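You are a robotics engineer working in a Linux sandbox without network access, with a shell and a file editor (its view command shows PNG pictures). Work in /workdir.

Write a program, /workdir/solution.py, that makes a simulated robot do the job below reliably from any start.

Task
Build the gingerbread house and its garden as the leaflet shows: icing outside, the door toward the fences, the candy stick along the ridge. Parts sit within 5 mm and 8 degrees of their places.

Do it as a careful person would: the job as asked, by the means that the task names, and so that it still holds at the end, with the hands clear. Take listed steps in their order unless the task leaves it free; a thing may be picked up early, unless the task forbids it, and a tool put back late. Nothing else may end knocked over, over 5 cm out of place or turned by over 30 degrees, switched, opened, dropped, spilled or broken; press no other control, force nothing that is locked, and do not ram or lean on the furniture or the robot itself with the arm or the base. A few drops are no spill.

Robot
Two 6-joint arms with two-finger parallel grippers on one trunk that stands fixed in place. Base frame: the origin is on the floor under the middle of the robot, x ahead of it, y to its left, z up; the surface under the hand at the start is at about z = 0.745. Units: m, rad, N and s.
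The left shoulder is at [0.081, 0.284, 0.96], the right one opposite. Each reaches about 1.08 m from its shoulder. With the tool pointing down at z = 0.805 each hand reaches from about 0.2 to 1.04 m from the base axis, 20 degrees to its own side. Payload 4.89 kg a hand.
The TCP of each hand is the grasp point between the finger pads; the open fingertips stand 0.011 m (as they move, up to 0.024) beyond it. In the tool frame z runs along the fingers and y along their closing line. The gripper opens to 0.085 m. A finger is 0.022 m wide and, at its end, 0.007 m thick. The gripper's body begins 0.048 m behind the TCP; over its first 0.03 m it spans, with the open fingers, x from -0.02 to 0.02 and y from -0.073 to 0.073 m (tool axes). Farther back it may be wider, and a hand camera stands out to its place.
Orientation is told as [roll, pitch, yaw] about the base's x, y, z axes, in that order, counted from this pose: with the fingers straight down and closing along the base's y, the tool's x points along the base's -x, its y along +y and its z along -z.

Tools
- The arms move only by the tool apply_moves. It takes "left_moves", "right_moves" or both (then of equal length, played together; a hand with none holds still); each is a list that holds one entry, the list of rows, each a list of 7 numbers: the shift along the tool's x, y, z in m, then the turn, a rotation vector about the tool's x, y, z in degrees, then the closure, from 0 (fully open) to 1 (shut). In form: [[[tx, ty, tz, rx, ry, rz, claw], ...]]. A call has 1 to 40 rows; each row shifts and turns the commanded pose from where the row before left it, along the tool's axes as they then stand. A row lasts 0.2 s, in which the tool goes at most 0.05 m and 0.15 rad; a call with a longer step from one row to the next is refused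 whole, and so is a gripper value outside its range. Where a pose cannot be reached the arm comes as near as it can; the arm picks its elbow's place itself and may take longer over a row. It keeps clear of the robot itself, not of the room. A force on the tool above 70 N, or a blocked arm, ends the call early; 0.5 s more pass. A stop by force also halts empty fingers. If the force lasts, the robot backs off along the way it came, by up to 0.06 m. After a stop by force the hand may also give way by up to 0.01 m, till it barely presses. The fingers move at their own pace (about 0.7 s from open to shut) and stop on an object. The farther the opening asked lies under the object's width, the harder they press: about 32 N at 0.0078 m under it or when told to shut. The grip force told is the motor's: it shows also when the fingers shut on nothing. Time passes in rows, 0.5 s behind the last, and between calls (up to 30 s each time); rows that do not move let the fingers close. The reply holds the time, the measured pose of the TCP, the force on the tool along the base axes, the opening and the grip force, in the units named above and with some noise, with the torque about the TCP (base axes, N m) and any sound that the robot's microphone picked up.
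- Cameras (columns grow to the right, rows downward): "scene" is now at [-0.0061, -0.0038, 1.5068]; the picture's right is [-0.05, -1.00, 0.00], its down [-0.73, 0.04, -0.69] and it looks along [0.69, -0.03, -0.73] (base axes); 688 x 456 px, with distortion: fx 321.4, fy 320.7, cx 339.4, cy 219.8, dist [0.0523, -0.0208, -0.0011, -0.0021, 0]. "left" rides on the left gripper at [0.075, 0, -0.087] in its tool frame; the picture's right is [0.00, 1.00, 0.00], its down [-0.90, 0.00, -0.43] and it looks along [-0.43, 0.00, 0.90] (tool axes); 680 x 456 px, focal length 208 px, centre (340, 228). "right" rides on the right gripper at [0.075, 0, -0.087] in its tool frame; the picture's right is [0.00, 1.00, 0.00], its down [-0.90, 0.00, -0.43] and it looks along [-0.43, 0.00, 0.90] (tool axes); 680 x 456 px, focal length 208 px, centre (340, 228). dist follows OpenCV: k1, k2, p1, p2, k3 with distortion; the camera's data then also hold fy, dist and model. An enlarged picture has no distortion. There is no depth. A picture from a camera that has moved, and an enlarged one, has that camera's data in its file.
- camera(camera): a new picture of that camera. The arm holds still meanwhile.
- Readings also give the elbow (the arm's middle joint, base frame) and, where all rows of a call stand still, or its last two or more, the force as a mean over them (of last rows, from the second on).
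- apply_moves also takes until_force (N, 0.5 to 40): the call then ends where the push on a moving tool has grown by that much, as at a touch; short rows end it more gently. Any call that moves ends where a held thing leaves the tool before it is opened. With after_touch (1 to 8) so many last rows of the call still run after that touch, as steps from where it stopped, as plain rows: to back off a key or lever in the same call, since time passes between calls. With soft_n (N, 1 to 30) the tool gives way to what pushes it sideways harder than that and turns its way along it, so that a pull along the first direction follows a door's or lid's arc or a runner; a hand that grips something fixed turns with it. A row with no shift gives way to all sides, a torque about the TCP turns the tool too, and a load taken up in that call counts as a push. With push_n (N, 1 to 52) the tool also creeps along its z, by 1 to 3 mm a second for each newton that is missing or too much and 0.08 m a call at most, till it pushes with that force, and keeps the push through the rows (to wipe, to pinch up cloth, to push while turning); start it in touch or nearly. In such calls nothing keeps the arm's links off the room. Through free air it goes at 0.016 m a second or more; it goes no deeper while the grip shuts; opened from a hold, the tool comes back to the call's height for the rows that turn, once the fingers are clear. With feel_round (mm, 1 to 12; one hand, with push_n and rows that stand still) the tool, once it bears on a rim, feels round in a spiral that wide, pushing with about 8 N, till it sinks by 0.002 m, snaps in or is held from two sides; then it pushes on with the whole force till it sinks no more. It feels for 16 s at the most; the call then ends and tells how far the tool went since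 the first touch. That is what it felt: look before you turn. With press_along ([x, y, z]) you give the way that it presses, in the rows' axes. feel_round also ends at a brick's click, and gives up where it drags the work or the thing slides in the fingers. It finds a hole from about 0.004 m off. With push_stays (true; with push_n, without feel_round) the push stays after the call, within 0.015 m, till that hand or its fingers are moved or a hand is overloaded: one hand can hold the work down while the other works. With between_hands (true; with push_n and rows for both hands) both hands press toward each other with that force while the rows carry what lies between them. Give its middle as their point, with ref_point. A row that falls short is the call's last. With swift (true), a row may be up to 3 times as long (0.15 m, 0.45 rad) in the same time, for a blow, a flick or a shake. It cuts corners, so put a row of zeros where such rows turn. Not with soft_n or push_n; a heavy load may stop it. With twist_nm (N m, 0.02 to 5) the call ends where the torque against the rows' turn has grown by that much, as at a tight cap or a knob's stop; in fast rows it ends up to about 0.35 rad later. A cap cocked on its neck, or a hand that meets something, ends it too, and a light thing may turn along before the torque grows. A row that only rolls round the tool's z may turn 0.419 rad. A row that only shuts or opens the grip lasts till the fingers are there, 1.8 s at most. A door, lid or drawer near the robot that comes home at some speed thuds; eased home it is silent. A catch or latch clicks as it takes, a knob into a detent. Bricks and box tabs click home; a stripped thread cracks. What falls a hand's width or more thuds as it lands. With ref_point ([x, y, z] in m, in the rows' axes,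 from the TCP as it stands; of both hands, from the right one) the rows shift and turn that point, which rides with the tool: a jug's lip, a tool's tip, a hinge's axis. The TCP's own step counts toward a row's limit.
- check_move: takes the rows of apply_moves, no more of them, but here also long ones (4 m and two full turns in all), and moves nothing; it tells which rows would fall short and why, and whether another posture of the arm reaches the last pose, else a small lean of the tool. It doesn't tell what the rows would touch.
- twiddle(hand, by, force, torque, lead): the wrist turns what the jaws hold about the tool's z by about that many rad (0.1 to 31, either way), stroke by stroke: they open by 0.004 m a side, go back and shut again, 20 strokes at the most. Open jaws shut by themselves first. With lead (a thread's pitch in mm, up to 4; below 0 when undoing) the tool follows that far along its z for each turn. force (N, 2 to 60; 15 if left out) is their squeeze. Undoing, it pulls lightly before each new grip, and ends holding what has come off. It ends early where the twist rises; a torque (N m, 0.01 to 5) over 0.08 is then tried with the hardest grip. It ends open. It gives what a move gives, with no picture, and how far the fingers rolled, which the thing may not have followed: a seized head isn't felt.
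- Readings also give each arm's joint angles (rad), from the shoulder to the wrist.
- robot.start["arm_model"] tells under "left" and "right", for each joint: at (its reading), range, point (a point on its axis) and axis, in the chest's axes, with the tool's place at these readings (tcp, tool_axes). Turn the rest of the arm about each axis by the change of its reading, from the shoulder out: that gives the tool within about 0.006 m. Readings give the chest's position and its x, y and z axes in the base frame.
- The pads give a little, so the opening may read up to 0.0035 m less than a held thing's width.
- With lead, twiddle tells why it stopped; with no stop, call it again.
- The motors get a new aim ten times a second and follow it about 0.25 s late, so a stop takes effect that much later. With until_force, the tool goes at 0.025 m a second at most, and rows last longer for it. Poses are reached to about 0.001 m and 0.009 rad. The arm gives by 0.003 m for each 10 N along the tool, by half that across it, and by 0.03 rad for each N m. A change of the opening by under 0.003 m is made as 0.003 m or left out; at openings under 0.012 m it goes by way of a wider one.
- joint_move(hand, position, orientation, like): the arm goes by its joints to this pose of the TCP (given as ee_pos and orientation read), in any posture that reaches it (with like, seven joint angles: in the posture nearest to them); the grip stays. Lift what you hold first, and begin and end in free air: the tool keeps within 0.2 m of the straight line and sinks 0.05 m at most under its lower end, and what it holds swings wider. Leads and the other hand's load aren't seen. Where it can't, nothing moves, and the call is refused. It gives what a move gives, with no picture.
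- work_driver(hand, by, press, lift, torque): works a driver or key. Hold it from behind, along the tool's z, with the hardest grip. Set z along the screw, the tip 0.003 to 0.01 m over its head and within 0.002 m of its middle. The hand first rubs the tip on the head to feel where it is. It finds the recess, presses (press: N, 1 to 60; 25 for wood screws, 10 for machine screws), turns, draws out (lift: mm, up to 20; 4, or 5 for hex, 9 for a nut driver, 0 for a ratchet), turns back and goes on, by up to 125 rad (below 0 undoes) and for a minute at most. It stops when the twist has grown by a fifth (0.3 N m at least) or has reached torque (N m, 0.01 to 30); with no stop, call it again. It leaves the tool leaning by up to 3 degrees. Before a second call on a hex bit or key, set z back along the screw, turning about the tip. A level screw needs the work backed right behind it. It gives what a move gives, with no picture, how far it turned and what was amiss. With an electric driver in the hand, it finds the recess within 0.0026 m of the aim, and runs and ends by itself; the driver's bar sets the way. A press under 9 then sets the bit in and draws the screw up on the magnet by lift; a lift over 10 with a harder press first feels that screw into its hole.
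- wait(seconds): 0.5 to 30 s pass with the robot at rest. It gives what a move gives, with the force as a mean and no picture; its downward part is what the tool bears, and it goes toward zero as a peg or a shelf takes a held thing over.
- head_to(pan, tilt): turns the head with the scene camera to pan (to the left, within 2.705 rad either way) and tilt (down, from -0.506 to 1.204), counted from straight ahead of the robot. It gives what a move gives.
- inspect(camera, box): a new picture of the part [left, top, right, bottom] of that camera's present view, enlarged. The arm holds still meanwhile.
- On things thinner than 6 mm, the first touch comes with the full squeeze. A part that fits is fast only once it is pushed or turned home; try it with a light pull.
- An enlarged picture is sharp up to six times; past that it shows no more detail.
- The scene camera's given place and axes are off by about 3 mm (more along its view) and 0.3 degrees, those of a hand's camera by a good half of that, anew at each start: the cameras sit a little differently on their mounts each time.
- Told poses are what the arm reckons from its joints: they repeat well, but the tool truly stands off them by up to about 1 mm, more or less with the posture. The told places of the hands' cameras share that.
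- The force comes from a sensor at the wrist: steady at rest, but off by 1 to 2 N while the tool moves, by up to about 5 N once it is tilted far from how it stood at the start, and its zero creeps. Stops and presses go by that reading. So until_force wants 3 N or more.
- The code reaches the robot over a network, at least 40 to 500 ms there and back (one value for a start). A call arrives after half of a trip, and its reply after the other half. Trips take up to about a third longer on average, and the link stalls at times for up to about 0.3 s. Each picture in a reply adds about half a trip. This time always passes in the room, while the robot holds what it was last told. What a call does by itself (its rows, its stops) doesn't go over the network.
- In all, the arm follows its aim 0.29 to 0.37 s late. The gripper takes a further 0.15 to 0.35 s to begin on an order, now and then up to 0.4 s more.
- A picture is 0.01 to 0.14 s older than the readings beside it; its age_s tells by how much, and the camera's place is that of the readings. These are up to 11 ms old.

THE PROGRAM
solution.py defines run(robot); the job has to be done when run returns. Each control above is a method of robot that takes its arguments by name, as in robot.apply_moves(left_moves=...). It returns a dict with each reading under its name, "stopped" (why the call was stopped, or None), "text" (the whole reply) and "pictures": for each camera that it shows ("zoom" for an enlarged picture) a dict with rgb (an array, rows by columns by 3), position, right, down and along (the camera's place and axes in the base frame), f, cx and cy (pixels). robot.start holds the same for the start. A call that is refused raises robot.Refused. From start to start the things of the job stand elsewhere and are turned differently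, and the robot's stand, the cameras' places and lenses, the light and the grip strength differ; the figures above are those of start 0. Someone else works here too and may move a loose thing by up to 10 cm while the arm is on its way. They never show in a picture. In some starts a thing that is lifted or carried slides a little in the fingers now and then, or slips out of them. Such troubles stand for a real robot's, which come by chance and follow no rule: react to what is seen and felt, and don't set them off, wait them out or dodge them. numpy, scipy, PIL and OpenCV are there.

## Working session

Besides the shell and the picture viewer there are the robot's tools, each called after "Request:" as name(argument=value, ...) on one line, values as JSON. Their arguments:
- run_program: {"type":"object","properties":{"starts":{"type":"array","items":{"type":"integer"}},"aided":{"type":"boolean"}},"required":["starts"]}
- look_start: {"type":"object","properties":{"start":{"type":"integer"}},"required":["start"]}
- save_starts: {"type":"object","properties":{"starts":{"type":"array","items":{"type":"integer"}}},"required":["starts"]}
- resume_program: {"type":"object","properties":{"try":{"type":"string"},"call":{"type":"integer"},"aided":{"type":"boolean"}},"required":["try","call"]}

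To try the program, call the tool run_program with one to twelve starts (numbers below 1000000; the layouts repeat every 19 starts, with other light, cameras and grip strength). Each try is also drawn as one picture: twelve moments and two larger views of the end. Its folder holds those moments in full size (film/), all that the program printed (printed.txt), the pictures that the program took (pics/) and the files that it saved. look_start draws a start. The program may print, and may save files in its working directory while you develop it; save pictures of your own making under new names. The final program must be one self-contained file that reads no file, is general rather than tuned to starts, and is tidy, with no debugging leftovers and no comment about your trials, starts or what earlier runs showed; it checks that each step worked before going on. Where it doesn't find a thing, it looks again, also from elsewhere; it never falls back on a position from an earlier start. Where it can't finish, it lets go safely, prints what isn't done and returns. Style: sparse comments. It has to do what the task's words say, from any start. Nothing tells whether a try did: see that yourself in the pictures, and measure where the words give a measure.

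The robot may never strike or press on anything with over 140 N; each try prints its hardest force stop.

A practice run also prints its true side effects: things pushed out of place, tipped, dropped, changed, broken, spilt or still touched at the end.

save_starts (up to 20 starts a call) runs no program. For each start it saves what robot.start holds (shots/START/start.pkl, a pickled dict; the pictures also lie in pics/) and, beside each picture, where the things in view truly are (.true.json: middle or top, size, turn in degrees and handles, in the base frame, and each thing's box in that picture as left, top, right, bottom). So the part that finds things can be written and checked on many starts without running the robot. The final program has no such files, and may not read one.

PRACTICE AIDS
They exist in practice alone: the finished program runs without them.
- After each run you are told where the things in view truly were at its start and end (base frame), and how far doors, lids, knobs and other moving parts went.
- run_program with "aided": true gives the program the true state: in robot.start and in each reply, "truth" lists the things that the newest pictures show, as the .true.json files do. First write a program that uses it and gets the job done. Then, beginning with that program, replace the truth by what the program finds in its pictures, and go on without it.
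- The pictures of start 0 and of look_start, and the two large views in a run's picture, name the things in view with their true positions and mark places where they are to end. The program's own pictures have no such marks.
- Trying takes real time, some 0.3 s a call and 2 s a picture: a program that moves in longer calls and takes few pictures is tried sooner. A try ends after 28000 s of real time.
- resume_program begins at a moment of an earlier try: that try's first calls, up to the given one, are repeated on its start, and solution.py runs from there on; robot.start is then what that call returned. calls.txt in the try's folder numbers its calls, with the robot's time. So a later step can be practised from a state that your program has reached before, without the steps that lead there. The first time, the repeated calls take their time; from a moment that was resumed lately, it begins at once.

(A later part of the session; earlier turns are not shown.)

```bash
cd /workdir; cat dev/src/e_world.py dev/src/f_plan.py
```

```text
# ---------------------------------------------------------------- what stands where

CELL = 4 * MM
GRID = np.stack(np.meshgrid(np.arange(0.3, 1.15, CELL), np.arange(-0.8, 0.7, CELL)), -1)
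COUNTS = {kind: sum(kind == other for other, _ in SLOTS["base"]) for kind, _ in SLOTS["base"]}
SPOT_OF = {"lollipop": ("red", 90, 700), "roof": ("green", 70, 600), "candy": ("white", 40, 2500)}


def plan_view(views, z):
    points = np.dstack([GRID, np.full(GRID.shape[:2], z)])
    rgb = np.zeros(points.shape, np.float32)
    for view in views:
        uv = view.project(points)
        rgb[view.shows(uv)] = view.colours(uv)[view.shows(uv)]
    return rgb


def matches(layer, patches, yaws, count):
    """The best places of a pattern of rectangles (x0, x1, y0, y1, weight) in a plan view."""
    half = int(max(np.hypot(max(-x0, x1), max(-y0, y1)) for x0, x1, y0, y1, _ in patches) * MM / CELL)
    padded = np.pad(layer.astype(np.float32), half)
    cells = np.stack(np.meshgrid(*[np.arange(-half, half + 1) * CELL / MM] * 2), -1)
    scores = []
    for yaw in yaws:
        x, y = np.moveaxis(cells @ turn(Z, yaw * DEG)[:2, :2], -1, 0)
        pattern = np.zeros(x.shape, np.float32)
        for x0, x1, y0, y1, weight in patches:
            pattern[(x > x0) & (x < x1) & (y > y0) & (y < y1)] = weight
        scores.append(cv2.matchTemplate(padded, pattern / pattern[pattern > 0].sum(), cv2.TM_CCORR))
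    best, which, found = np.max(scores, 0), np.argmax(scores, 0), []
    for _ in range(count):
        k = np.unravel_index(best.argmax(), best.shape)
        found.append(shift(*GRID[k], FLOOR) @ turn(Z, yaws[which[k]] * DEG))
        best[np.linalg.norm(GRID - GRID[k], axis=2) < 0.2] = -np.inf
    return found


def around(centre, radius, low, high):
    return np.array([(centre[0] + x, centre[1] + y, z) for x in (-radius, radius) for y in (-radius, radius)
                     for z in (low, high)])


def level(T):
    return shift(*T[:2, 3], FLOOR) @ turn(Z, yaw_of(T))


def likenesses(kind, pose):
    """The poses in which a part looks the same as at this one."""
    yaws = {"lollipop": range(0, 360, 15), "gable": (0,), "side": (0,)}.get(kind, (0, 180))
    return [pose @ at(0, 0, 0, yaw) for yaw in yaws]


class Part(Body):
    """Its board is the one that it stands in; its goal is the leaflet's place that it fills."""

    def __init__(self, kind, pose, board=None):
        super().__init__(SHAPES[kind], pose)
        self.kind, self.board, self.goal = kind, board, None
        self.mark, self.match, self.studied = None, 0.0, False

    def expect(self, mm, deg):
        """Sets the error of the pose about the part's middle; round parts have none about their axis."""
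        self.error = slack(mm, deg) * {"lollipop": (1, 1, 1, 1, 1, 0), "candy": (1, 1, 1, 1, 0, 1)}.get(self.kind, 1)
        self.pivot = shift(0, 0, HEAD_AT) if self.kind == "lollipop" else shift(self.shape.middle)
        return self

    def expect_slot(self):
        if self.kind in ("roof", "candy"):
            return self.expect((0.7, 3, 0.7), 0.8)
        self.expect((0.5, 0.35, 0.2), (1.2, 0.3, 0.5) if self.kind in OUTLINES else (2, 2, 1))
        self.pivot = np.eye(4)
        return self

    def fit(self, views, blockers):
        locate(views, self, blockers)
        self.match = colour_match(views, self, blockers)
        return self.score + self.match

    def refit(self, views, blockers, errors):
        """Fits within ever wider errors; a wider one has to do clearly better."""
        start, best = self.pose, None
        for error in errors:
            trial = copy(self)
            trial.pose, trial.error = start, error
            trial.fit(views, blockers)
            note('     try', fmt(inv(start) @ trial.pose), round(trial.score, 2), round(trial.match, 2), trial.count)  # DEV
            if best is None or trial.score + trial.match / 3 > best.score + best.match / 3 + 0.04:
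                best = trial
        vars(self).update(vars(best))
        return self.seen

    @property
    def seen(self):
        return bool(self.score > 0.72 and self.count > 40 or self.score > 0.45 and self.score + self.match > 1.05)

    def sits_at(self, pose):
        if self.kind in ("lollipop", "candy"):
            axis = 2 if self.kind == "lollipop" else 1
            angle = np.arccos(min(abs(pose[:3, axis] @ self.pose[:3, axis]), 1))
        else:
            angle = min(gap(self.pose, T)[1] for T in likenesses(self.kind, pose))
        return np.linalg.norm(carry(pose, self.shape.middle) - self.middle) < 3.3 * MM and angle < 6 * DEG

    def read_icing(self, views, blockers):
        """Turns a wall's pose so that its icing is on the -y face, and tells the door from the window."""
        width, height = {"gable": (26, 80), "side": (34, 50)}[self.kind]
        x, z = np.mgrid[-width:width, 14:height].reshape(2, -1)
        faces = {}
        for y in (-4, 4):
            points = carry(self.pose, np.c_[x, np.full(len(x), y), z] * MM)
            facing = [view for view in views if y * unit(view.pose[:3, 3] - self.middle) @ self.pose[:3, 1] > 1]
            rgb = np.vstack([np.zeros((0, 3))] + [
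                view.colours(view.project(points))[view.sees(points, [self, *blockers])] for view in facing])
            if len(rgb) > 0.35 * len(x):
                faces[y] = np.mean(rgb[:, 2] > 1.6 * np.median(rgb[:, 2]) + 8), rgb
                note('icing', self.kind, y, len(rgb), round(faces[y][0], 3), has_colour(rgb, "red").sum(), has_colour(rgb, "green").sum())  # DEV
        if faces:
            y = max(faces, key=lambda y: faces[y][0])
            share, rgb = faces[y]
            if (y > 0) == (share > 0.04):
                self.pose = self.pose @ at(0, 0, 0, 180)
            if self.kind == "side":
                self.mark = "windows"
            elif share > 0.04:
                red, green = (has_colour(rgb, colour).sum() for colour in ("red", "green"))
                self.mark = "door" if red > green + 3 else "window" if green > red + 3 else None


class World:
    def __init__(self):
        self.boards, self.leaflet, self.parts = {}, None, []

    def others(self, part=None):
        return [body for body in (*self.parts, *self.boards.values()) if body is not part]

    def missing(self, kind):
        return COUNTS[kind] - sum(part.kind == kind for part in self.parts)

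    def open_goals(self):
        """What is left of the first step that is not done."""
        left = ([goal for goal in step if all(part.goal is not goal for part in self.parts)] for step in STEPS)
        return next((goals for goals in left if goals), [])

    def move_board(self, board, before):
        for part in self.parts:
            if part.board is board:
                part.pose = board.pose @ inv(before) @ part.pose

    def track(self, views, board, mm, watching=()):
        """Refits a board near its known place, and sets the watching views by it; tells whether it is there."""
        before, blockers = board.pose, self.others(board)
        trial = Body(board.shape, level(before), slack((mm, mm, 0.5), (0.1, 0.1, mm * 0.3)))
        first = search(views, trial, blockers)
        refine([*views, *watching], [trial], blockers, first=first, widths=(4, 2.5, 1.6, 1.0, 0.8))
        note('  board', fmt(inv(before) @ trial.pose), round(trial.score, 2), trial.count, *[fmt(inv(v.told @ v.camera.pose) @ v.pose)[[0, 1, 3, 4]] for v in watching])  # DEV
        if trial.score > 0.68:
            board.pose = trial.pose
            self.move_board(board, before)
        return trial.score > 0.68

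    def find_boards(self, views, names):
        rgb = plan_view(views, FLOOR + 0.004)
        bright = rgb[..., 1] > 0.75 * np.percentile(rgb[..., 1], 98.5)
        white, blue = has_colour(rgb, "white"), has_colour(rgb, "blue") & ~bright
        for name in names:
            if name == "base":
                pattern = [(-145, 145, -120, 120, -1.5), (-127, 127, -102, 102, 1)]
                places = matches(white & bright, pattern, np.arange(0, 180, 3), 2)
            else:
                pattern = [(-145, 145, -150, 150, -1.5), (-127, 127, -132, 132, 1)]
                places = matches(blue, pattern + [(*rail, -1) for rail in RAILS[name]], np.arange(0, 360, 3), 3)
            fits = [Body(SHAPES[name], T @ at(0, 0, 0, yaw), slack((6, 6, 3 * (not self.parts)), (0, 0, 1.5)))
                    for T in places for yaw in (0, 180)]
            board = self.boards.get(name)
            standing = [(part.shape, inv(board.pose) @ part.pose) for part in self.parts if board and part.board is board]
            if not self.parts and name != "base":
                standing = [(SHAPES[kind], place) for kind, place in SLOTS[name] if kind in OUTLINES]
            for fit in fits:
                locate(views[1:], fit, [Body(shape, fit.pose @ place) for shape, place in standing])
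            best = max(fits, key=lambda fit: fit.score * min(fit.count / 200, 1))
            note('board', name, fmt(best.pose), np.array([f.score for f in fits]))  # DEV
            if best.score < 0.55:
                raise Trouble(f"the {name} was not found")
            board = self.boards.setdefault(name, best)
            before, board.pose = board.pose, best.pose
            self.move_board(board, before)
        place, = matches(white, [(-240, 240, -25, 50, -1), (-215, 215, 0, 50, 1)], np.arange(-135, -44, 3), 1)
        self.leaflet = locate(views[:1], Body(SHAPES["leaflet"], place, slack((10, 8, 0), (0, 0, 2))))
        note('leaflet', fmt(self.leaflet.pose), self.leaflet.score)  # DEV

    def spots(self, views, kind):
        """Blobs of the kind's colour that no known part accounts for."""
        colour, least, most = SPOT_OF.get(kind, ("brown", 250, 12000))
        found = []
        for view in views:
            mask = has_colour(view.rgb, colour).astype(np.uint8)
            covered = np.zeros_like(mask)
            for body in self.parts + view.hands + [self.boards["base"]] * (colour == "white"):
                tris = carry(body.pose, body.shape.tris)
                tris = tris[(carry(inv(view.pose), tris)[..., 2] > 0.01).all(1)]
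                for triangle in view.project(tris).round().astype(np.int32):
                    cv2.fillConvexPoly(covered, triangle, 1)
            per_mm = view.f * MM / np.linalg.norm(view.at_height(view.centre, TABLE) - view.pose[:3, 3])
            brush = np.ones((int(2.5 * per_mm) | 1,) * 2, np.uint8)
            mask = cv2.morphologyEx(mask & ~cv2.dilate(covered, np.ones((5, 5))), cv2.MORPH_OPEN, brush)
            _, labels = cv2.connectedComponents(cv2.dilate(mask, brush, iterations=2 + int(per_mm < 1.2)))
            for label in range(1, labels.max() + 1):
                pixels = np.argwhere((labels == label) & (mask > 0))[:, ::-1]
                if least < len(pixels) / per_mm ** 2 < most:
                    found.append((len(pixels) / per_mm ** 2, view, pixels.mean(0)))
        return [(view, uv) for _, view, uv in sorted(found, key=lambda spot: -spot[0])]

    def ground(self, point):
        """The height of the table, or of the board's floor, under a point."""
        for name, board in self.boards.items():
            if (abs(carry(inv(board.pose), point)[:2]) < board.shape.half[:2]).all():
                return FLOOR + BOARD_TOP * (name == "base")
        return TABLE

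    def lying(self, kind, view, uv):
        """Guesses at a loose part whose blob shows at uv."""
        pose, height, yaws = {
            "lollipop": (turn(Y, 94 * DEG) @ shift(0, 0, -HEAD_AT), HEAD_RADIUS, range(0, 360, 20)),
            "roof": (at(0, 0, -16), 16 * MM, range(0, 180, 10)),
            "candy": (np.eye(4), 6 * MM, range(0, 180, 12)),
        }.get(kind, (turn(X, -np.pi / 2) @ shift(-SHAPES[kind].middle), THICK / 2, range(0, 360, 12)))
        point = view.at_height(uv, self.ground(view.at_height(uv, FLOOR + height)) + height)
        if not (0.35 < point[0] < 1.0 and abs(point[1]) < 0.75) or hidden(view.pose[:3, 3], point[None], self.parts)[0]:
            return []
        mm, deg = {"lollipop": (2.5, 7), "roof": ((2, 2, 1.5), (2, 2, 4)),
                   "candy": ((3, 14, 2), (3, 0, 5))}.get(kind, ((5, 2, 5), (5, 5, 5)))
        return [Part(kind, shift(point) @ turn(Z, yaw * DEG) @ pose).expect(mm, deg) for yaw in yaws]

    def forget_gone(self, views, held):
        for part in [part for part in self.parts if part not in held]:
            trial = Part(part.kind, part.pose).expect(1, 1)
            trial.fit(views, self.others(part))
            note('still', part.kind, round(trial.score, 2), round(trial.match, 2), trial.count)  # DEV
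            if trial.count > 25 and (trial.score + trial.match < 0.6 if part.goal else not trial.seen):
                self.parts.remove(part)

    def find_parts(self, views):
        """Adds the parts that the views show and that are not known yet: in slots, then loose ones."""
        for name in ("rack", "tray", "base"):
            board = self.boards[name]
            guesses = [Part(kind, board.pose @ place, board).expect_slot() for kind, place in SLOTS[name]
                       if all(gap(part.pose, board.pose @ place)[0] > 0.01 for part in self.parts)]
            for part in sorted(guesses, key=lambda part: part.middle[0]):
                if self.missing(part.kind) > 0:
                    part.fit(views, self.others())
                    note('slot', name, part.kind, round(part.score, 2), round(part.match, 2), part.count)  # DEV
                    self.parts += [part] * part.seen
        for kind in ("roof", "candy", "lollipop", *OUTLINES):
            for view, uv in self.spots(views, kind)[:12] if self.missing(kind) > 0 else ():
                guesses = self.lying(kind, view, uv)
                if guesses and self.missing(kind) > 0:
                    best = max(guesses, key=lambda part: part.fit([view], self.others()))
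                    best.expect(1.5, 3).fit(views, self.others())
                    note('loose', kind, best.middle / MM, best.pose[:3, 2], round(best.score, 2), round(best.match, 2), best.count)  # DEV
                    self.parts += [best] * best.seen
        self.sort_out(views)

    def sort_out(self, views):
        """Reads the walls' icing, and notes which of the leaflet's places are filled."""
        for part in self.parts:
            if part.kind in ("gable", "side") and not part.mark:
                part.read_icing(views, self.others(part))
        for part in self.parts:
            part.goal = next((goal for step in STEPS for goal in step if goal[:2] == (part.kind, part.mark)
                              and part.sits_at(self.boards["base"].pose @ goal[2])), None)


# ---------------------------------------------------------------- grasps and ways

class Grasp:
    """A pinch at a contact in the part's frame (z up, y the closing line); the pads end a depth under it.

    The sizes are the part's width, then the openings to come with, to hold with and to let go with.
    """

    def __init__(self, contact, sizes, tilt, flip, depth=None, cost=0.0, firm=True):
        self.width, self.approach, self.squeeze, self.release = np.array(sizes) * MM
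        self.contact, self.cost, self.firm = contact[:3, 3], cost, firm
        aside, beyond = 0.0, 10.0
        if depth is not None:
            lean = abs(tilt) * DEG
            aside = (11 - depth / np.sqrt(2)) * min(abs(tilt) / 45, 1)
            beyond = (depth - (11 - aside) * np.sin(lean)) / np.cos(lean)
        tip = at(-np.sign(tilt) * aside, 0, fingertip(self.width) / MM - beyond)
        self.tool = contact @ turn(Y, tilt * DEG) @ tip @ DOWN @ turn(Z, flip * DEG)


def grasps(part):
    kind, flips = part.kind, (0, 180)
    if kind in OUTLINES:
        height = {"gable": 78, "side": 43, "tree": 56, "man": 55, "fence": 29}[kind]
        return [Grasp(at(x, 0, height), (7, 24, 0, release), tilt, flip, cost=abs(x) / 10 + abs(tilt) / 15 + extra)
                for x in {"side": (0, -12, 12), "fence": (0, -10, 10)}.get(kind, (0,))
                for tilt in (0, -15, 15, -30, 30, -42, 42) for flip in flips
                for release, extra in ((16, 0), (11, 1))]
    if kind == "roof":
        return [Grasp(at(0, 0, 14, yaw), (15.3, 28, 11, 23), tilt, flip, 5.3, abs(tilt) / 10 + extra)
                for yaw, tilts, extra in ((90, (0,), 0), (0, (0, -15, 15, -30, 30, -45, 45), 1))
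                for tilt in tilts for flip in flips]
    if kind == "candy":
        return [Grasp(at(0, y, 0, 90), (12, 24, 6, 20), tilt, flip, 3 + abs(tilt) / 15, abs(y) / 5 + abs(tilt) / 10)
                for y in (0, -10, 10) for tilt in (0, -15, 15, -30, 30) for flip in flips]
    head = at(0, 0, 46)
    if part.pose[2, 2] > 0.85:
        return [Grasp(head @ at(0, 0, 0, yaw), (21, 34, 15, 30), tilt, flip, 8, tilt / 20)
                for yaw in range(0, 360, 30) for tilt in (0, 20, 40) for flip in flips]
    # On a lying lollipop, x runs along the stick toward its end.
    head = head @ turn(Z, np.arctan2(part.pose[2, 1], part.pose[2, 0])) @ turn(Y, np.pi / 2)
    firm = [Grasp(head, (21, approach, 15, 30), tilt, flip, depth, (34 - approach) / 6 + (8 - depth) / 2)
            for tilt in (-35, -45, -55) for flip in flips for approach in (34, 28) for depth in (8, 6.5)]
    light = [Grasp(head @ turn(X, roll * DEG), (21, approach, 15, 28), tilt, flip, depth,
                   abs(roll) / 15 + (7 - depth) / 3 + (34 - approach) / 6, False)
             for roll, depth in ((0, 7), (0, 4.5), (9, 4), (-9, 4), (16, 2.5), (-16, 2.5))
             for tilt in ((0, -20, 20) if depth > 4 else (0,)) for flip in flips for approach in (34, 27)]
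    stick = [Grasp(head @ at(x, 0) @ turn(X, roll * DEG), (5, 13, 2, 12), 0, flip, 3.5, 3 + abs(roll) / 15, False)
             for x in (25, 33, 41) for roll in (0, 20, -20) for flip in flips]
    ends = [Grasp(head @ at(17, y, 0, 90), (58, 65, 53, 64), 0, flip, depth,
                  4 + abs(y) / 6 + (5 - depth) / 3, False)
            for y in (0, -6, 6) for depth in (5, 2.5) for flip in flips]
    return firm + light + stick + ends


def squared(kind, hold, contact):
    """A part's pose in the tool once the pads have closed on it."""
    axis = hold[:3, 2 if kind in ("lollipop", "roof") else 1]
    flat = np.sign(axis[1]) * Y if abs(axis[1]) > 0.7 else unit(axis * (1, 0, 1))
    point = carry(hold, contact)
    return shift(point * (1, 0, 1)) @ turn(swing(axis, flat)) @ shift(-point) @ hold


def raised(T, height):
    return shift(0, 0, height) @ T


def lowest(T, opening, hold=None, load=None):
    corners = gripper_shape(opening).corners
    if load:
        corners = np.vstack([corners, carry(hold, load.shape.corners)])
    return carry(T, corners)[:, 2].min()


def rise_over(part, grasp):
    """How far over its grasp the hand is clear of the part."""
    return max(part.corners[:, 2].max() + 0.012 - lowest(part.pose @ grasp.tool, grasp.approach), 0.02)


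class Room:
    """What the arms have to keep clear of while one part is handled."""

    def __init__(self, world, part=None):
        self.parts = [other for other in world.parts if other is not part]
        self.points = np.vstack([np.zeros((0, 3))] + [carry(p.pose, p.shape.surface[0]) for p in self.parts])
        self.boxes = [(board.pose @ place, half) for board in world.boards.values() for place, half in board.shape.boxes]
        self.leaflet = [(world.leaflet.pose @ place, half + 0.012) for place, half in world.leaflet.shape.boxes]
        self.top = self.points[:, 2].max(initial=FLOOR + 0.105)

    def clearance(self, arm, T, opening, hold=None, load=None):
        """The gap between the hand at T and the things, up to 15 mm."""
        hand = gripper_shape(opening)
        boxes = hand.boxes + ([(hold @ shift(load.shape.middle), load.shape.half)] if load else [])
        corners = carry(T, hand.corners)
        if load:
            corners = np.vstack([corners, carry(T @ hold, load.shape.surface[0][::10])])
        low, high = corners.min(0) - 0.015, corners.max(0) + 0.015
        near = self.points[((self.points > low) & (self.points < high)).all(1)]
        balls = arm.balls(T)
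        gaps = [0.015, box_gap(carry(inv(T), near), boxes), box_gap(corners, self.leaflet),
                box_gap(balls[:, :3], self.leaflet) - 0.05, balls[:, 2].min() - 0.05 - TABLE - 0.015]
        if balls[:, 2].min() < self.top + 0.065 and len(self.points):
            gaps.append(np.linalg.norm(self.points[::5, None] - balls[-16:, :3], axis=2).min() - 0.055)
        if low[2] < FLOOR + 0.014:
            skin = carry(T, hand.surface[0])
            skin = skin[skin[:, 2] < FLOOR + 0.03]
            gaps += [box_gap(skin, self.boxes), skin[:, 2].min(initial=1) - TABLE]
        return min(gaps)

    def aloft(self, arm, q, *carried):
        """The posture, raised till the hand and its load are over everything."""
        lack = self.top + 0.022 - lowest(arm.pose_of(q), *carried)
        return arm.drawn_in(q + np.r_[0, 0, max(lack, 0), 0, 0, 0])

    def column(self, arm, T, *carried):
        q = arm.posture(T)
        rise = self.aloft(arm, q, *carried)[2] - q[2]
        return [arm.drawn_in(q + np.r_[0, 0, h, 0, 0, 0], 0) for h in np.linspace(0, rise, int(rise / 0.02) + 2)]

    def free(self, arm, poses, *carried):
        return all(arm.spare(T) > -0.004 and self.clearance(arm, T, *carried) > 0.5 * MM for T in poses)

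    def route(self, arm, start, end, *carried):
        """Rows from one pose to another: up, across over everything, and down. None if there is no way."""
        up, down = self.column(arm, start, *carried), self.column(arm, end, *carried)[::-1]
        if self.free(arm, arm.sweep(down), *carried):
            for inward in (0, 0.08, 0.2):
                across = [self.aloft(arm, up[-1] + (down[0] - up[-1]) * t - np.r_[inward * np.sin(np.pi * t), [0] * 5],
                                     *carried) for t in np.linspace(0, 1, 7)]
                if self.free(arm, arm.sweep(across), *carried):
                    return arm.sweep(up + across + down) + [end]
        return None


class Place:
    """A pose for a part on a board: in a slot of some depth, or laid down."""

    def __init__(self, board, local, depth):
        self.board, self.local, self.depth = board, local, depth
        self.hover = depth + 0.006 if depth else 0.014

    @property
    def pose(self):
        return self.board.pose @ self.local


def slot_places(kind, board, locals_, alike=likenesses):
    return [Place(board, T, BOARD_TOP - T[2, 3] if kind not in ("roof", "candy") else 0.0)
            for local in locals_ for T in alike(kind, local)]


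def rests(world, part):
    """Places on the rack and the tray where a part can wait to be taken anew."""
    if part.kind == "lollipop":
        roll = np.arctan2(part.pose[2, 1], part.pose[2, 0])
        lying = [turn(Y, tilt * DEG) @ turn(Z, np.pi - roll) @ shift(0, 0, -HEAD_AT) for tilt in (96, 106)]
        spots = [("rack", x, y) for x in (-70, 0, 70) for y in (-62.5, 2.5, 67.5)]
        spots += [("tray", x, y) for x in (-60, 20) for y in (-20, 50)]
        return [Place(world.boards[name], at(x, y, 10.5, yaw) @ at(-4, 0) @ T, 0.0)
                for name, x, y in spots for yaw in (55, 90, 125, 235, 270, 305) for T in lying]
    slots = {"tray": [("roof", at(x, 45)) for x in (-77, 28)] + SLOTS["tray"], "rack": SLOTS["rack"]}
    return [place for name in slots for place in slot_places(
        part.kind, world.boards[name], [T for kind, T in slots[name] if kind == part.kind],
        lambda kind, T: likenesses("fence", T))]


class Plan:
    def __init__(self, arm, part, grasp, place, cost):
        self.arm, self.part, self.grasp, self.place, self.cost = arm, part, grasp, place, cost


def strain(arm, T, rise):
    """The cost of a pose for its lean and for want of reach; infinite where it cannot be taken."""
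    spare = min(arm.spare(T), arm.spare(raised(T, rise)))
    return np.inf if spare < 0 else (np.arccos(min(-T[2, 2], 1)) / (35 * DEG)) ** 2 + max(1 - spare / 0.02, 0) * 2


def crowding(gap_size):
    return np.inf if gap_size < 0.9 * MM else 3 * max(1 - gap_size / (5 * MM), 0) ** 2


def takes(world, arms, part, firm):
    """The arms and grasps with which a part can be taken, and their costs."""
    room, found = Room(world, part), []
    for grasp in grasps(part):
        T = part.pose @ grasp.tool
        for arm in arms if grasp.firm or not firm else ():
            cost = grasp.cost + strain(arm, T, rise_over(part, grasp))
            if cost < np.inf:
                found.append((arm, grasp, cost + crowding(room.clearance(arm, T, grasp.approach))))
    return sorted((take for take in found if take[2] < np.inf), key=lambda take: take[2])


def best_plan(world, eye, part, options, places):
    """The cheapest of the ways to take a part together with one of the places, with free routes."""
    room, plans = Room(world, part), []
    drafts = [Plan(arm, part, grasp, place, cost + strain(arm, place.pose @ grasp.tool, place.hover))
              for arm, grasp, cost in options for place in places]
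    for plan in sorted(drafts, key=lambda plan: plan.cost):
        if plan.cost == np.inf or len(plans) >= 8 and plan.cost > sorted(p.cost for p in plans)[3]:
            break
        T = plan.place.pose @ plan.grasp.tool
        plan.cost += crowding(room.clearance(plan.arm, T, plan.grasp.release))
        if plan.cost < np.inf:
            if part.kind == "lollipop" and plan.place.depth:
                foot = carry(plan.place.pose, np.array([[0, 0, 0.02]]))
                plan.cost += 2 * hidden(eye, foot, [Body(gripper_shape(0.02), raised(T, plan.place.hover))])[0]
            plans.append(plan)
    for plan in sorted(plans, key=lambda plan: plan.cost)[:12]:
        arm, grasp = plan.arm, plan.grasp
        pick, put = part.pose @ grasp.tool, plan.place.pose @ grasp.tool
        loaded = grasp.width, inv(grasp.tool), part
        if (room.route(arm, pick, raised(put, plan.place.hover), *loaded) and room.route(arm, arm.home, put, grasp.release)
                and (arm.load is part or room.route(arm, arm.home, pick, grasp.approach))):
            return plan
    return None


def detour(world, eye, part, options, arms, places):
    """A plan that sets a part down where it can be taken well for one of the places."""
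    before, ranked = part.pose, []
    for rest in rests(world, part):
        part.pose = rest.pose
        T = rest.pose @ grasps(part)[0].tool
        ease = min(strain(arm, T @ turn(Z, flip), 0.03) for arm in arms for flip in (0, np.pi))
        ranked.append((ease + 3 * np.linalg.norm(rest.pose[:3, 3] - before[:3, 3]), rest))
    plans = []
    for ease, rest in sorted(ranked, key=lambda entry: entry[0]):
        part.pose = before
        first = len(plans) < 4 and best_plan(world, eye, part, options, [rest])
        part.pose = rest.pose
        second = first and best_plan(world, eye, part, takes(world, arms, part, True), places)
        if second:
            first.cost += second.cost
            plans.append(first)
    part.pose = before
    return min(plans, key=lambda plan: plan.cost, default=None)
```

```bash
cd /workdir; cat dev/src/g_build.py; cat dev/devlib.py; cat dev/ex7.py
```

```text
# ---------------------------------------------------------------- the work

PECKS = [(0, 0), (0, 0), (1, 0), (-1, 0), (0, 0.8), (0, -0.8), (1.8, 0.4), (-1.8, -0.4), (1, -0.9), (-1, 0.9),
         (1, 1), (-1, -1), (2.6, 0), (-2.6, 0), (0, 1.7), (0, -1.7)]


class Builder:
    def __init__(self, robot):
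        self.robot, self.world, self.calibrated = robot, World(), False
        self.arms = [Arm(robot, "left"), Arm(robot, "right")]
        self.cameras = {arm: Camera(robot, arm.name, robot.start["pictures"][arm.name], self.arms) for arm in self.arms}
        for arm in self.arms:
            arm.opening = 0.024
            arm.follow(arm.sweep([arm.posture(arm.pose), arm.posture(arm.home)]))
        robot.head_to(pan=0.0, tilt=0.85)
        self.scene = Camera(robot, "scene", robot.camera(camera="scene")["pictures"]["scene"], self.arms)

    @property
    def base(self):
        return self.world.boards["base"]

    def travel(self, arm, T, stop_over=False, **options):
        """Takes a hand to a pose, or to high over it."""
        if T is not arm.home:
            self.park([other for other in self.arms if other is not arm])
        room = Room(self.world, arm.load)
        carried = round(max(arm.width if arm.load else 0, arm.opening), 3), arm.hold, arm.load
        if stop_over:
            T = arm.pose_of(room.aloft(arm, arm.posture(T), *carried))
        poses = room.route(arm, arm.pose, T, *carried)
        if poses is None:
            raise Trouble("there is no free way for the arm")
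        stopped = arm.follow(poses, **options)
        self.check_grip(arm)
        if arm.load:
            arm.load.pose = arm.pose @ arm.hold
        if stopped:
            raise Trouble("the arm was stopped on its way")

    def park(self, arms):
        for arm in arms:
            if gap(arm.pose, arm.home)[0] > 0.02:
                self.travel(arm, arm.home)

    def look_over(self, arm, points, height, spin=0):
        """A view of the points from about over them, as near as the arm gets."""
        q = np.r_[points.mean(0)[:2], height + HAND, 0, np.pi / 2, spin * DEG]
        q[:2] -= 0.06 * arm.pose_of(q)[:2, 0]
        self.travel(arm, arm.pose_of(arm.drawn_in(q, 0.01)))
        return self.cameras[arm].look(points)

    def nearest_arm(self, point):
        return min(self.arms, key=lambda arm: np.linalg.norm(arm.shoulder - point) + bool(arm.load))

    def overview(self):
        whole = np.vstack([around((0.72, y), 0.3, TABLE, 1.0) for y in (-0.38, 0.32)])
        tiles = [around((0.68, y), 0.22, TABLE, TABLE + 0.08) for y in (0.34, -0.04, -0.42)]
        return [self.scene.look(points) for points in (whole, *tiles)]

    def calibrate(self):
        """Finds the boards, and how the cameras truly sit, from views with the wrists turned."""
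        if self.world.leaflet:
            self.park(self.arms)
        world, scene = World(), self.scene
        for camera in (scene, *self.cameras.values()):
            camera.pose = np.eye(4)
        views = self.overview()
        world.find_boards(views, SLOTS)
        self.world, views, boards = world, views[1:], list(world.boards.values())

        def adopt(true):
            change = level(true) @ inv(self.base.pose)
            scene.pose = inv(views[0].told) @ change @ views[0].told @ scene.pose
            for body in (*boards, *views[:3], *world.parts, world.leaflet):
                body.pose = change @ body.pose
            for board in boards:
                board.pose, board.error = level(board.pose), slack((1.5, 1.5, 0), (0, 0, 0.4))

        adopt(self.base.pose)
        scene.balance(views, self.base)
        refine(views, boards, cameras=[scene])
        world.find_parts(views)
        for arm in self.arms:
            own = [self.look_over(arm, self.base.corners, *pose) for pose in ((0.93, -100), (1.02, 0), (0.93, 100))]
            self.cameras[arm].balance(own, self.base)
            fits = [locate([view], Body(self.base.shape, self.base.pose, slack((5, 5, 2), (0.2, 0.2, 0.6))))
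                    for view in own]
            note('calib', [(fmt(f.pose), round(f.score, 2)) for f in fits])  # DEV
            if min(fit.score for fit in fits) < 0.6:
                raise Trouble("a hand's camera did not find the base")
            if arm is self.arms[0]:
                adopt(self.base.pose @ to_pose(np.mean([to_twist(inv(self.base.pose) @ fit.pose) for fit in fits], 0)))
            views += own
            refine(views, [self.base], world.others(self.base), [scene, *self.cameras.values()],
                   widths=(5, 3, 2, 1.3, 0.8))
            note('calib', fmt(self.base.pose), round(self.base.score, 2), fmt(scene.pose), fmt(self.cameras[arm].pose))  # DEV
            if self.base.score < 0.88:
                raise Trouble("the cameras do not agree on the base")
        world.parts, self.calibrated = [], True

    def watch(self, points, arm=None):
        """Views of the points by the head, if a hand is at work, and by the parked hands."""
        cameras = [self.scene] * bool(arm) + [self.cameras[other] for other in self.arms if other is not arm]
        views = [camera.look(points) for camera in cameras]
        for view in views:
            view.error = slack(1, 0.1)
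        return views

    def survey(self):
        """Looks over the table with the arms aside."""
        self.park(self.arms)
        world, held = self.world, [arm.load for arm in self.arms]
        whole, *tiles = self.overview()
        sides = self.watch(np.vstack([self.base.corners, around(self.base.middle, 0.05, TABLE, TABLE + 0.12)]))
        lost = [name for name, board in world.boards.items() if not world.track(tiles, board, 2, sides * (name == "base"))]
        world.find_boards([whole, *tiles], lost)
        world.forget_gone(tiles + sides, held)
        world.find_parts(tiles + sides)
        show('survey', tiles + sides, world.others())  # DEV
        note('SURVEY missing', {k: world.missing(k) for k in COUNTS if world.missing(k)}, 'placed', sum(bool(p.goal) for p in world.parts))  # DEV

    def search(self, kind):
        """Looks for missing parts with the hands' cameras."""
        for y in (0.14, 0.38, -0.1, -0.36):
            for x in (0.56, 0.8):
                if self.world.missing(kind) > 0:
                    area = around((x, y), 0.17, TABLE, TABLE)
                    self.world.find_parts([self.look_over(self.nearest_arm(area.mean(0)), area, 0.97)])

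    def study(self, part):
        """Measures a loose part, or reads a wall's icing, from close by."""
        world, arm = self.world, self.nearest_arm(part.middle)
        area = np.vstack([part.corners, around(part.middle, 0.045, TABLE, TABLE)])
        self.park(self.arms)
        views = [self.scene.look(area)] + [
            self.look_over(arm, area + step * part.pose[:3, 1] * (part.board is not None), 0.89, spin)
            for step, spin in ((-0.06, -70), (0.06, 70))]
        part.expect(2.5, 6).fit(views, world.others(part))
        note('study', part.kind, part.middle / MM, part.pose[:3, 2], round(part.score, 2), round(part.match, 2), part.count, part.spread / slack(1, 1))  # DEV
        show('study_' + part.kind, views, [part], world.others())  # DEV
        if not part.seen:
            world.parts.remove(part)
            raise Trouble(f"a {part.kind} is not where it was")
        part.studied = True
        world.sort_out(views)

    def measure(self, arm, points, board, watched=True):
        """Views of the points by the hand and by those who watch, with the board refitted in them."""
        centre = points.mean(0)
        own = [self.cameras[arm].look(np.vstack([points, around(centre, 0.09, TABLE, TABLE)]))]
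        own[0].error = slack(0.02, 0.003)
        watching = self.watch(np.vstack([points, around(centre, 0.06, TABLE, TABLE + 0.016)]), arm) if watched else []
        if board and not self.world.track(own, board, 1.2, watching):
            show('lost', own + watching, [board], self.world.others())  # DEV
            raise Trouble("a board is not where it was")
        return own + watching

    def recheck(self, arm, part, watched):
        """Refits a part that is about to be taken."""
        world, views = self.world, self.measure(arm, part.corners, part.board, watched)
        (part.expect_slot() if part.board else part.expect(1, 1.5)).fit(views, world.others(part))
        note('fetch', part.kind, fmt(part.pose), round(part.score, 2), round(part.match, 2), part.count)  # DEV
        show('fetch_' + part.kind, views, [part] + [part.board] * bool(part.board), world.others())  # DEV
        if not part.seen:
            world.parts.remove(part)
            raise Trouble(f"a {part.kind} is not where it was")

    def fetch(self, plan):
        arm, part, grasp = plan.arm, plan.part, plan.grasp
        arm.opening, rise = grasp.approach, rise_over(part, grasp)
        self.travel(arm, raised(part.pose @ grasp.tool, rise), stop_over=True)
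        self.recheck(arm, part, False)
        self.travel(arm, raised(part.pose @ grasp.tool, rise), until_force=6)
        self.recheck(arm, part, True)
        T, tips = part.pose @ grasp.tool, fingertip(grasp.width) * Z
        if Room(self.world, part).clearance(arm, T, grasp.approach) < 0.3 * MM:
            raise Trouble("there is no room for the fingers")
        arm.turn_to(raised(T, rise), 0.015)
        stopped = arm.lower(raised(T, 0.007), tips, 0.005, until_force=5) or arm.lower(T, tips, 0.0015, until_force=4)
        if stopped and arm.pose[2, 3] > T[2, 3] + 0.002:
            raise Trouble("the fingers met something")
        arm.grip(grasp.squeeze)
        if not grasp.width - 0.0036 < arm.width < grasp.width + 0.002:
            arm.grip(grasp.approach)
            raise Trouble("the grip missed")
        arm.load, arm.grasp, arm.hold = part, grasp, squared(part.kind, inv(arm.pose) @ part.pose, grasp.contact)
        part.board = part.goal = None
        note('hold', fmt(inv(arm.pose) @ part.pose @ grasp.tool))  # DEV
        if arm.rise(0.016):
            raise Trouble("the part did not come up")

    def sight(self, arm, place):
        """Measures the held part, which may have slid between the pads, against the place's board."""
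        part, world = arm.load, self.world
        part.pose = arm.pose @ arm.hold
        views = self.measure(arm, np.vstack([part.corners, carry(place.pose, part.shape.corners)]), place.board)
        give = 0.3 if part.kind in OUTLINES else 1.5
        part.pivot = inv(arm.hold) @ shift(carry(arm.hold, arm.grasp.contact))
        errors = [slack((mm, 0.25, mm), (give, deg, give)) for mm, deg in ((0.5, 0.6), (2, 4), (5, 12))]
        seen = part.refit(views, world.others(part), errors)
        note('sight', part.kind, fmt(inv(arm.pose @ arm.hold) @ part.pose), round(part.score, 2), round(part.match, 2), 'SLID' * bool(gap(arm.pose @ arm.hold, part.pose)[0] > 0.002))  # DEV
        show('sight_' + part.kind, views, [part, place.board], world.others(part))  # DEV
        if not seen:
            raise Trouble("the part is not in the hand as it was")
        arm.hold = inv(arm.pose) @ part.pose

    def insert(self, arm, place):
        """Sets the held part into its slot, trying beside it where it lands on the rim."""
        for count, (x, y) in enumerate(PECKS):
            if count % 3 == 1:
                self.sight(arm, place)
            seat, foot = place.pose @ at(x, y) @ inv(arm.hold), arm.hold[:3, 3]
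            height = lambda: carry(arm.pose, foot)[2] - place.pose[2, 3]
            arm.turn_to(raised(seat, place.hover))
            if not arm.lower(raised(seat, place.depth + 0.0025), foot, 0.004, until_force=4):
                note('over', (x, y), fmt(inv(place.pose) @ arm.pose @ arm.hold))  # DEV
                arm.lower(raised(seat, -0.0012), foot, 0.0013, until_force=3)
            if 0.002 < height() < place.depth - 0.0025:
                arm.lower(raised(arm.pose, -height() - 0.001), foot, 0.0013, until_force=8)
            note('down', fmt(inv(place.pose) @ arm.pose @ arm.hold))  # DEV
            self.check_grip(arm)
            if height() < 0.003:
                return
            arm.rise(place.hover - height())
        raise Trouble("the part did not go into its slot")

    def lay(self, arm, place):
        T, middle = place.pose @ inv(arm.hold), carry(arm.hold, arm.load.shape.middle)
        arm.turn_to(raised(T, place.hover))
        if not arm.lower(raised(T, 0.007), middle, 0.004, until_force=4):
            arm.lower(raised(T, 0.002 if arm.load.kind == "candy" else -0.001), middle, 0.0013, until_force=3)
        note('laid', fmt(inv(place.pose) @ arm.pose @ arm.hold))  # DEV
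        self.check_grip(arm)
        if arm.pose[2, 3] > T[2, 3] + 0.004:
            raise Trouble("the part met something")

    def put(self, plan):
        arm, part, grasp, place, world = plan.arm, plan.part, plan.grasp, plan.place, self.world
        self.travel(arm, raised(place.pose @ inv(arm.hold), place.hover), stop_over=True)
        self.sight(arm, place)
        self.travel(arm, raised(place.pose @ inv(arm.hold), place.hover), until_force=6)
        self.sight(arm, place)
        T = place.pose @ inv(arm.hold)
        if arm.spare(T) < -0.003 or Room(world, part).clearance(arm, T, grasp.release) < 0.2 * MM:
            raise Trouble("there is no room for the fingers")
        if place.depth:
            self.insert(arm, place)
        else:
            self.lay(arm, place)
        arm.load = arm.hold = None
        part.pose, part.studied = place.pose, False
        part.board = place.board if place.depth or place.board is self.base else None
        arm.grip(grasp.release)
        arm.rise(rise_over(part, grasp), 0.008)
        views = self.measure(arm, part.corners, place.board)
        seen = part.refit(views, world.others(part), [part.expect(*error).error for error in ((0.8, 1), (3, 5))])
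        note('placed', part.kind, fmt(inv(place.pose) @ part.pose), round(part.score, 2), round(part.match, 2))  # DEV
        show('placed_' + part.kind, views, [part, place.board], world.others())  # DEV
        if not seen:
            world.parts.remove(part)
            raise Trouble(f"a {part.kind} did not stay where it was put")
        part.studied = True
        world.sort_out(views)

    def next_plan(self, goals):
        """The best move toward one of the open places of a step."""
        world, eye, kind = self.world, self.scene.whole.pose[:3, 3], goals[0][0]
        holder = next((arm for arm in self.arms if arm.load), None)
        if holder:
            parts = [holder.load]
        else:
            self.search(kind)
            for part in [part for part in world.parts if part.kind == kind and not part.goal and not part.studied]:
                if kind in ("gable", "side") and not part.mark or kind != "roof" and not part.board:
                    self.study(part)
            marks = [goal[1] for goal in goals if goal[0] == kind]
            parts = [part for part in world.parts if part.kind == kind and not part.goal and part.mark in marks]
            parts = [part for part in parts if part.mark == marks[0]]
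        direct, indirect = [], []
        for part in parts:
            places = slot_places(part.kind, self.base, [goal[2] for goal in goals if goal[:2] == (part.kind, part.mark)])
            if holder:
                part.pose, grasp = holder.pose @ holder.hold, copy(holder.grasp)
                grasp.tool = inv(holder.hold)
                firm, options = [(holder, grasp, 0.0)] * grasp.firm, [(holder, grasp, 0.0)]
            else:
                options = takes(world, self.arms, part, False)
                firm = [option for option in options if option[1].firm]
            direct.append(best_plan(world, eye, part, firm, places))
            indirect.append((part, options, places))
        plan = min(filter(None, direct), key=lambda plan: plan.cost, default=None)
        for part, options, places in indirect:
            plan = plan or detour(world, eye, part, options, self.arms, places)
        if not plan:
            raise Trouble(f"no {kind} was found that can be moved to its place")
        note('PLAN', kind, plan.arm.name, round(plan.cost, 1), fmt(plan.grasp.tool), plan.grasp.approach, plan.grasp.release, 'to', fmt(plan.place.local), 'lean', [round(np.arccos(min(1, -(T @ plan.grasp.tool)[2, 2])) / DEG) for T in (plan.part.pose, plan.place.pose)])  # DEV
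        return plan

    def check_grip(self, arm):
        if arm.load and arm.width < max(arm.grasp.squeeze + 0.001, arm.grasp.width - 0.0045):
            part, arm.load, arm.hold = arm.load, None, None
            self.world.parts.remove(part)
            arm.grip(arm.grasp.release)
            raise Trouble(f"a {part.kind} slipped out of the fingers")

    def build(self):
        setbacks = most = 0
        while setbacks < 4:
            try:
                for arm in self.arms:
                    self.check_grip(arm)
                if not self.calibrated:
                    self.calibrate()
                self.survey()
                if not self.world.open_goals():
                    return
                for _ in range(24):
                    if self.world.open_goals():
                        plan = self.next_plan(self.world.open_goals())
                        if not plan.arm.load:
                            self.fetch(plan)
                        self.put(plan)
                        if sum(bool(part.goal) for part in self.world.parts) > most:
                            setbacks, most = 0, most + 1
            except (Trouble, self.robot.Refused) as trouble:
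                note('TROUBLE', trouble)  # DEV
                print(f"Looking again: {trouble}.")
            setbacks += 1
        print("Not done:", ", ".join(goal[0] for goal in self.world.open_goals()))


def run(robot):
    robot = Recorder(robot)  # DEV
    Builder(robot).build()


import pickle, time, os
T0 = time.time()
def note(*a):
    with np.printoptions(precision=2, suppress=True, linewidth=250, legacy='1.25'):
        a = [' '.join(str(x).split()).replace('[ ', '[') if isinstance(x, np.ndarray) else x for x in a]
        print(*a, file=open('log.txt', 'a'))
def fmt(T):
    d = to_twist(T); return np.r_[d[:3] / MM, d[3:] / DEG]
def log(arm, r, options):
    extra = [(k, v) for k, v in r.items() if not k.startswith(('left_', 'right_', 'left j', 'right j', 'chest', 'head')) and k not in ('t', 'text', 'stopped', 'pictures', 'truth')]
    note('    #%d' % Recorder.n, r['t'], arm.name[0], arm.pose[:3, 3] / MM, 'F', arm.force, 'w %.1f' % (arm.width / MM), 'g', r[arm.name + '_grip_force'], options or '', (r['stopped'] or '')[:110].replace('the force on the tool changed by as much as was asked', 'TOUCH').split('; the command')[0], [k for k, v in extra if not k.startswith('stopped in')] or '')
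def show(tag, views, bodies, blockers=()):
    ims = []
    for view in views:
        im = view.rgb[:, :, ::-1].clip(0, 255).astype(np.uint8).copy()
        for b in bodies:
            _, uv, n, t = edge_samples(view, b, [*bodies, *blockers], 6)
            if not len(uv): continue
            off, w = edge_peaks(edge_strength(view, uv, n, t, 4))
            for p, o in zip(uv.round().astype(int), ((w > 0.12) & (abs(off) < 1.5)).any(1)):
                cv2.circle(im, (int(p[0]), int(p[1])), 1, (0, 255, 0) if o else (255, 0, 255), -1)
        ims.append(cv2.resize(im, (680, 456)))
    ims += [ims[0] * 0] * (len(ims) % 2)
    cv2.imwrite('s%03d_%s.jpg' % (Recorder.n, tag), np.vstack([np.hstack(ims[k:k + 2]) for k in range(0, len(ims), 2)]))
class Recorder:
    n = 0
    def __init__(s, robot):
        s.r = robot; s.start = robot.start; s.Refused = robot.Refused; s.f = None if os.environ.get('REPLAY') else open('calls.pkl', 'wb'); s.dump('start', {}, robot.start)
    def dump(s, name, kw, reply):
        if not s.f: return
        r = dict(reply); r['pictures'] = {k: {**p, 'rgb': cv2.imencode('.jpg', p['rgb'], [1, 95, cv2.IMWRITE_JPEG_SAMPLING_FACTOR, cv2.IMWRITE_JPEG_SAMPLING_FACTOR_444])[1]} for k, p in (r.get('pictures') or {}).items()}
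        pickle.dump((name, kw, r), s.f); s.f.flush()
    def __getattr__(s, name):
        def call(**kw):
            reply = getattr(s.r, name)(**kw); Recorder.n += 1; s.dump(name, kw, reply); return reply
        return call

def thickness(view, part, blockers):
    pts, uv, n, t = edge_samples(view, part, [part, *blockers], 3)
    loc = carry(inv(part.pose), pts); ny = view.project(pts + 1e-3 * part.pose[:3, 1]) - uv
    rate = (ny * n).sum(1); ok = (abs(rate) > 0.9 * np.linalg.norm(ny, axis=1)) & (loc[:, 2] > 0.03)
    off, w = edge_peaks(edge_strength(view, uv, n, t, 8)); o = off[np.arange(len(w)), w.argmax(1)] / rate
    y = loc[:, 1] / MM + o
    return [round(float(np.median(y[ok & (s * loc[:, 1] > 0)])), 2) for s in (-1, 1)]

def run(robot):
    robot = Recorder(robot); b = Builder(robot); b.calibrate(); b.survey(); w = b.world
    parts = [p for p in w.parts if p.board is w.boards['rack'] and p.kind in OUTLINES]
    parts.sort(key=lambda p: p.kind)
    for part, sq in zip(parts, (6.6, 6.0, 5.0, 6.3, 5.5, 4.0, 6.9)):
        arm, grasp, _ = takes(w, b.arms[:1], part, True)[0]
        arm.opening, rise = grasp.approach, rise_over(part, grasp)
        b.travel(arm, raised(part.pose @ grasp.tool, rise)); b.recheck(arm, part, True)
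        t0 = thickness(b.cameras[arm].look(part.corners), part, w.others(part))
        T, tips = part.pose @ grasp.tool, fingertip(grasp.width) * Z
        arm.lower(raised(T, 0.007), tips, 0.005, until_force=5); arm.lower(T, tips, 0.0015, until_force=4)
        arm.grip(sq * MM); g = [(round(arm.width / MM, 1), arm.squeeze)]
        z0 = arm.pose[2, 3]
        arm.rise(0.007); g.append((round(arm.width / MM, 1), arm.squeeze))
        r = robot.wait(seconds=2); arm.read(r); g.append((round(arm.width / MM, 1), arm.squeeze, arm.force[2]))
        arm.lower(raised(arm.pose, -0.012), tips, 0.0013, until_force=8); g.append((round(arm.width / MM, 1), arm.squeeze, round((arm.pose[2, 3] - z0) / MM, 1)))
        arm.grip(0.016); arm.opening = 0.024; arm.rise(rise, 0.008)
        t1 = thickness(b.cameras[arm].look(part.corners), part, w.others(part))
        note('RESULT', part.kind, sq, g, t0, t1, round(t0[1] - t0[0], 2), '->', round(t1[1] - t1[0], 2))
```

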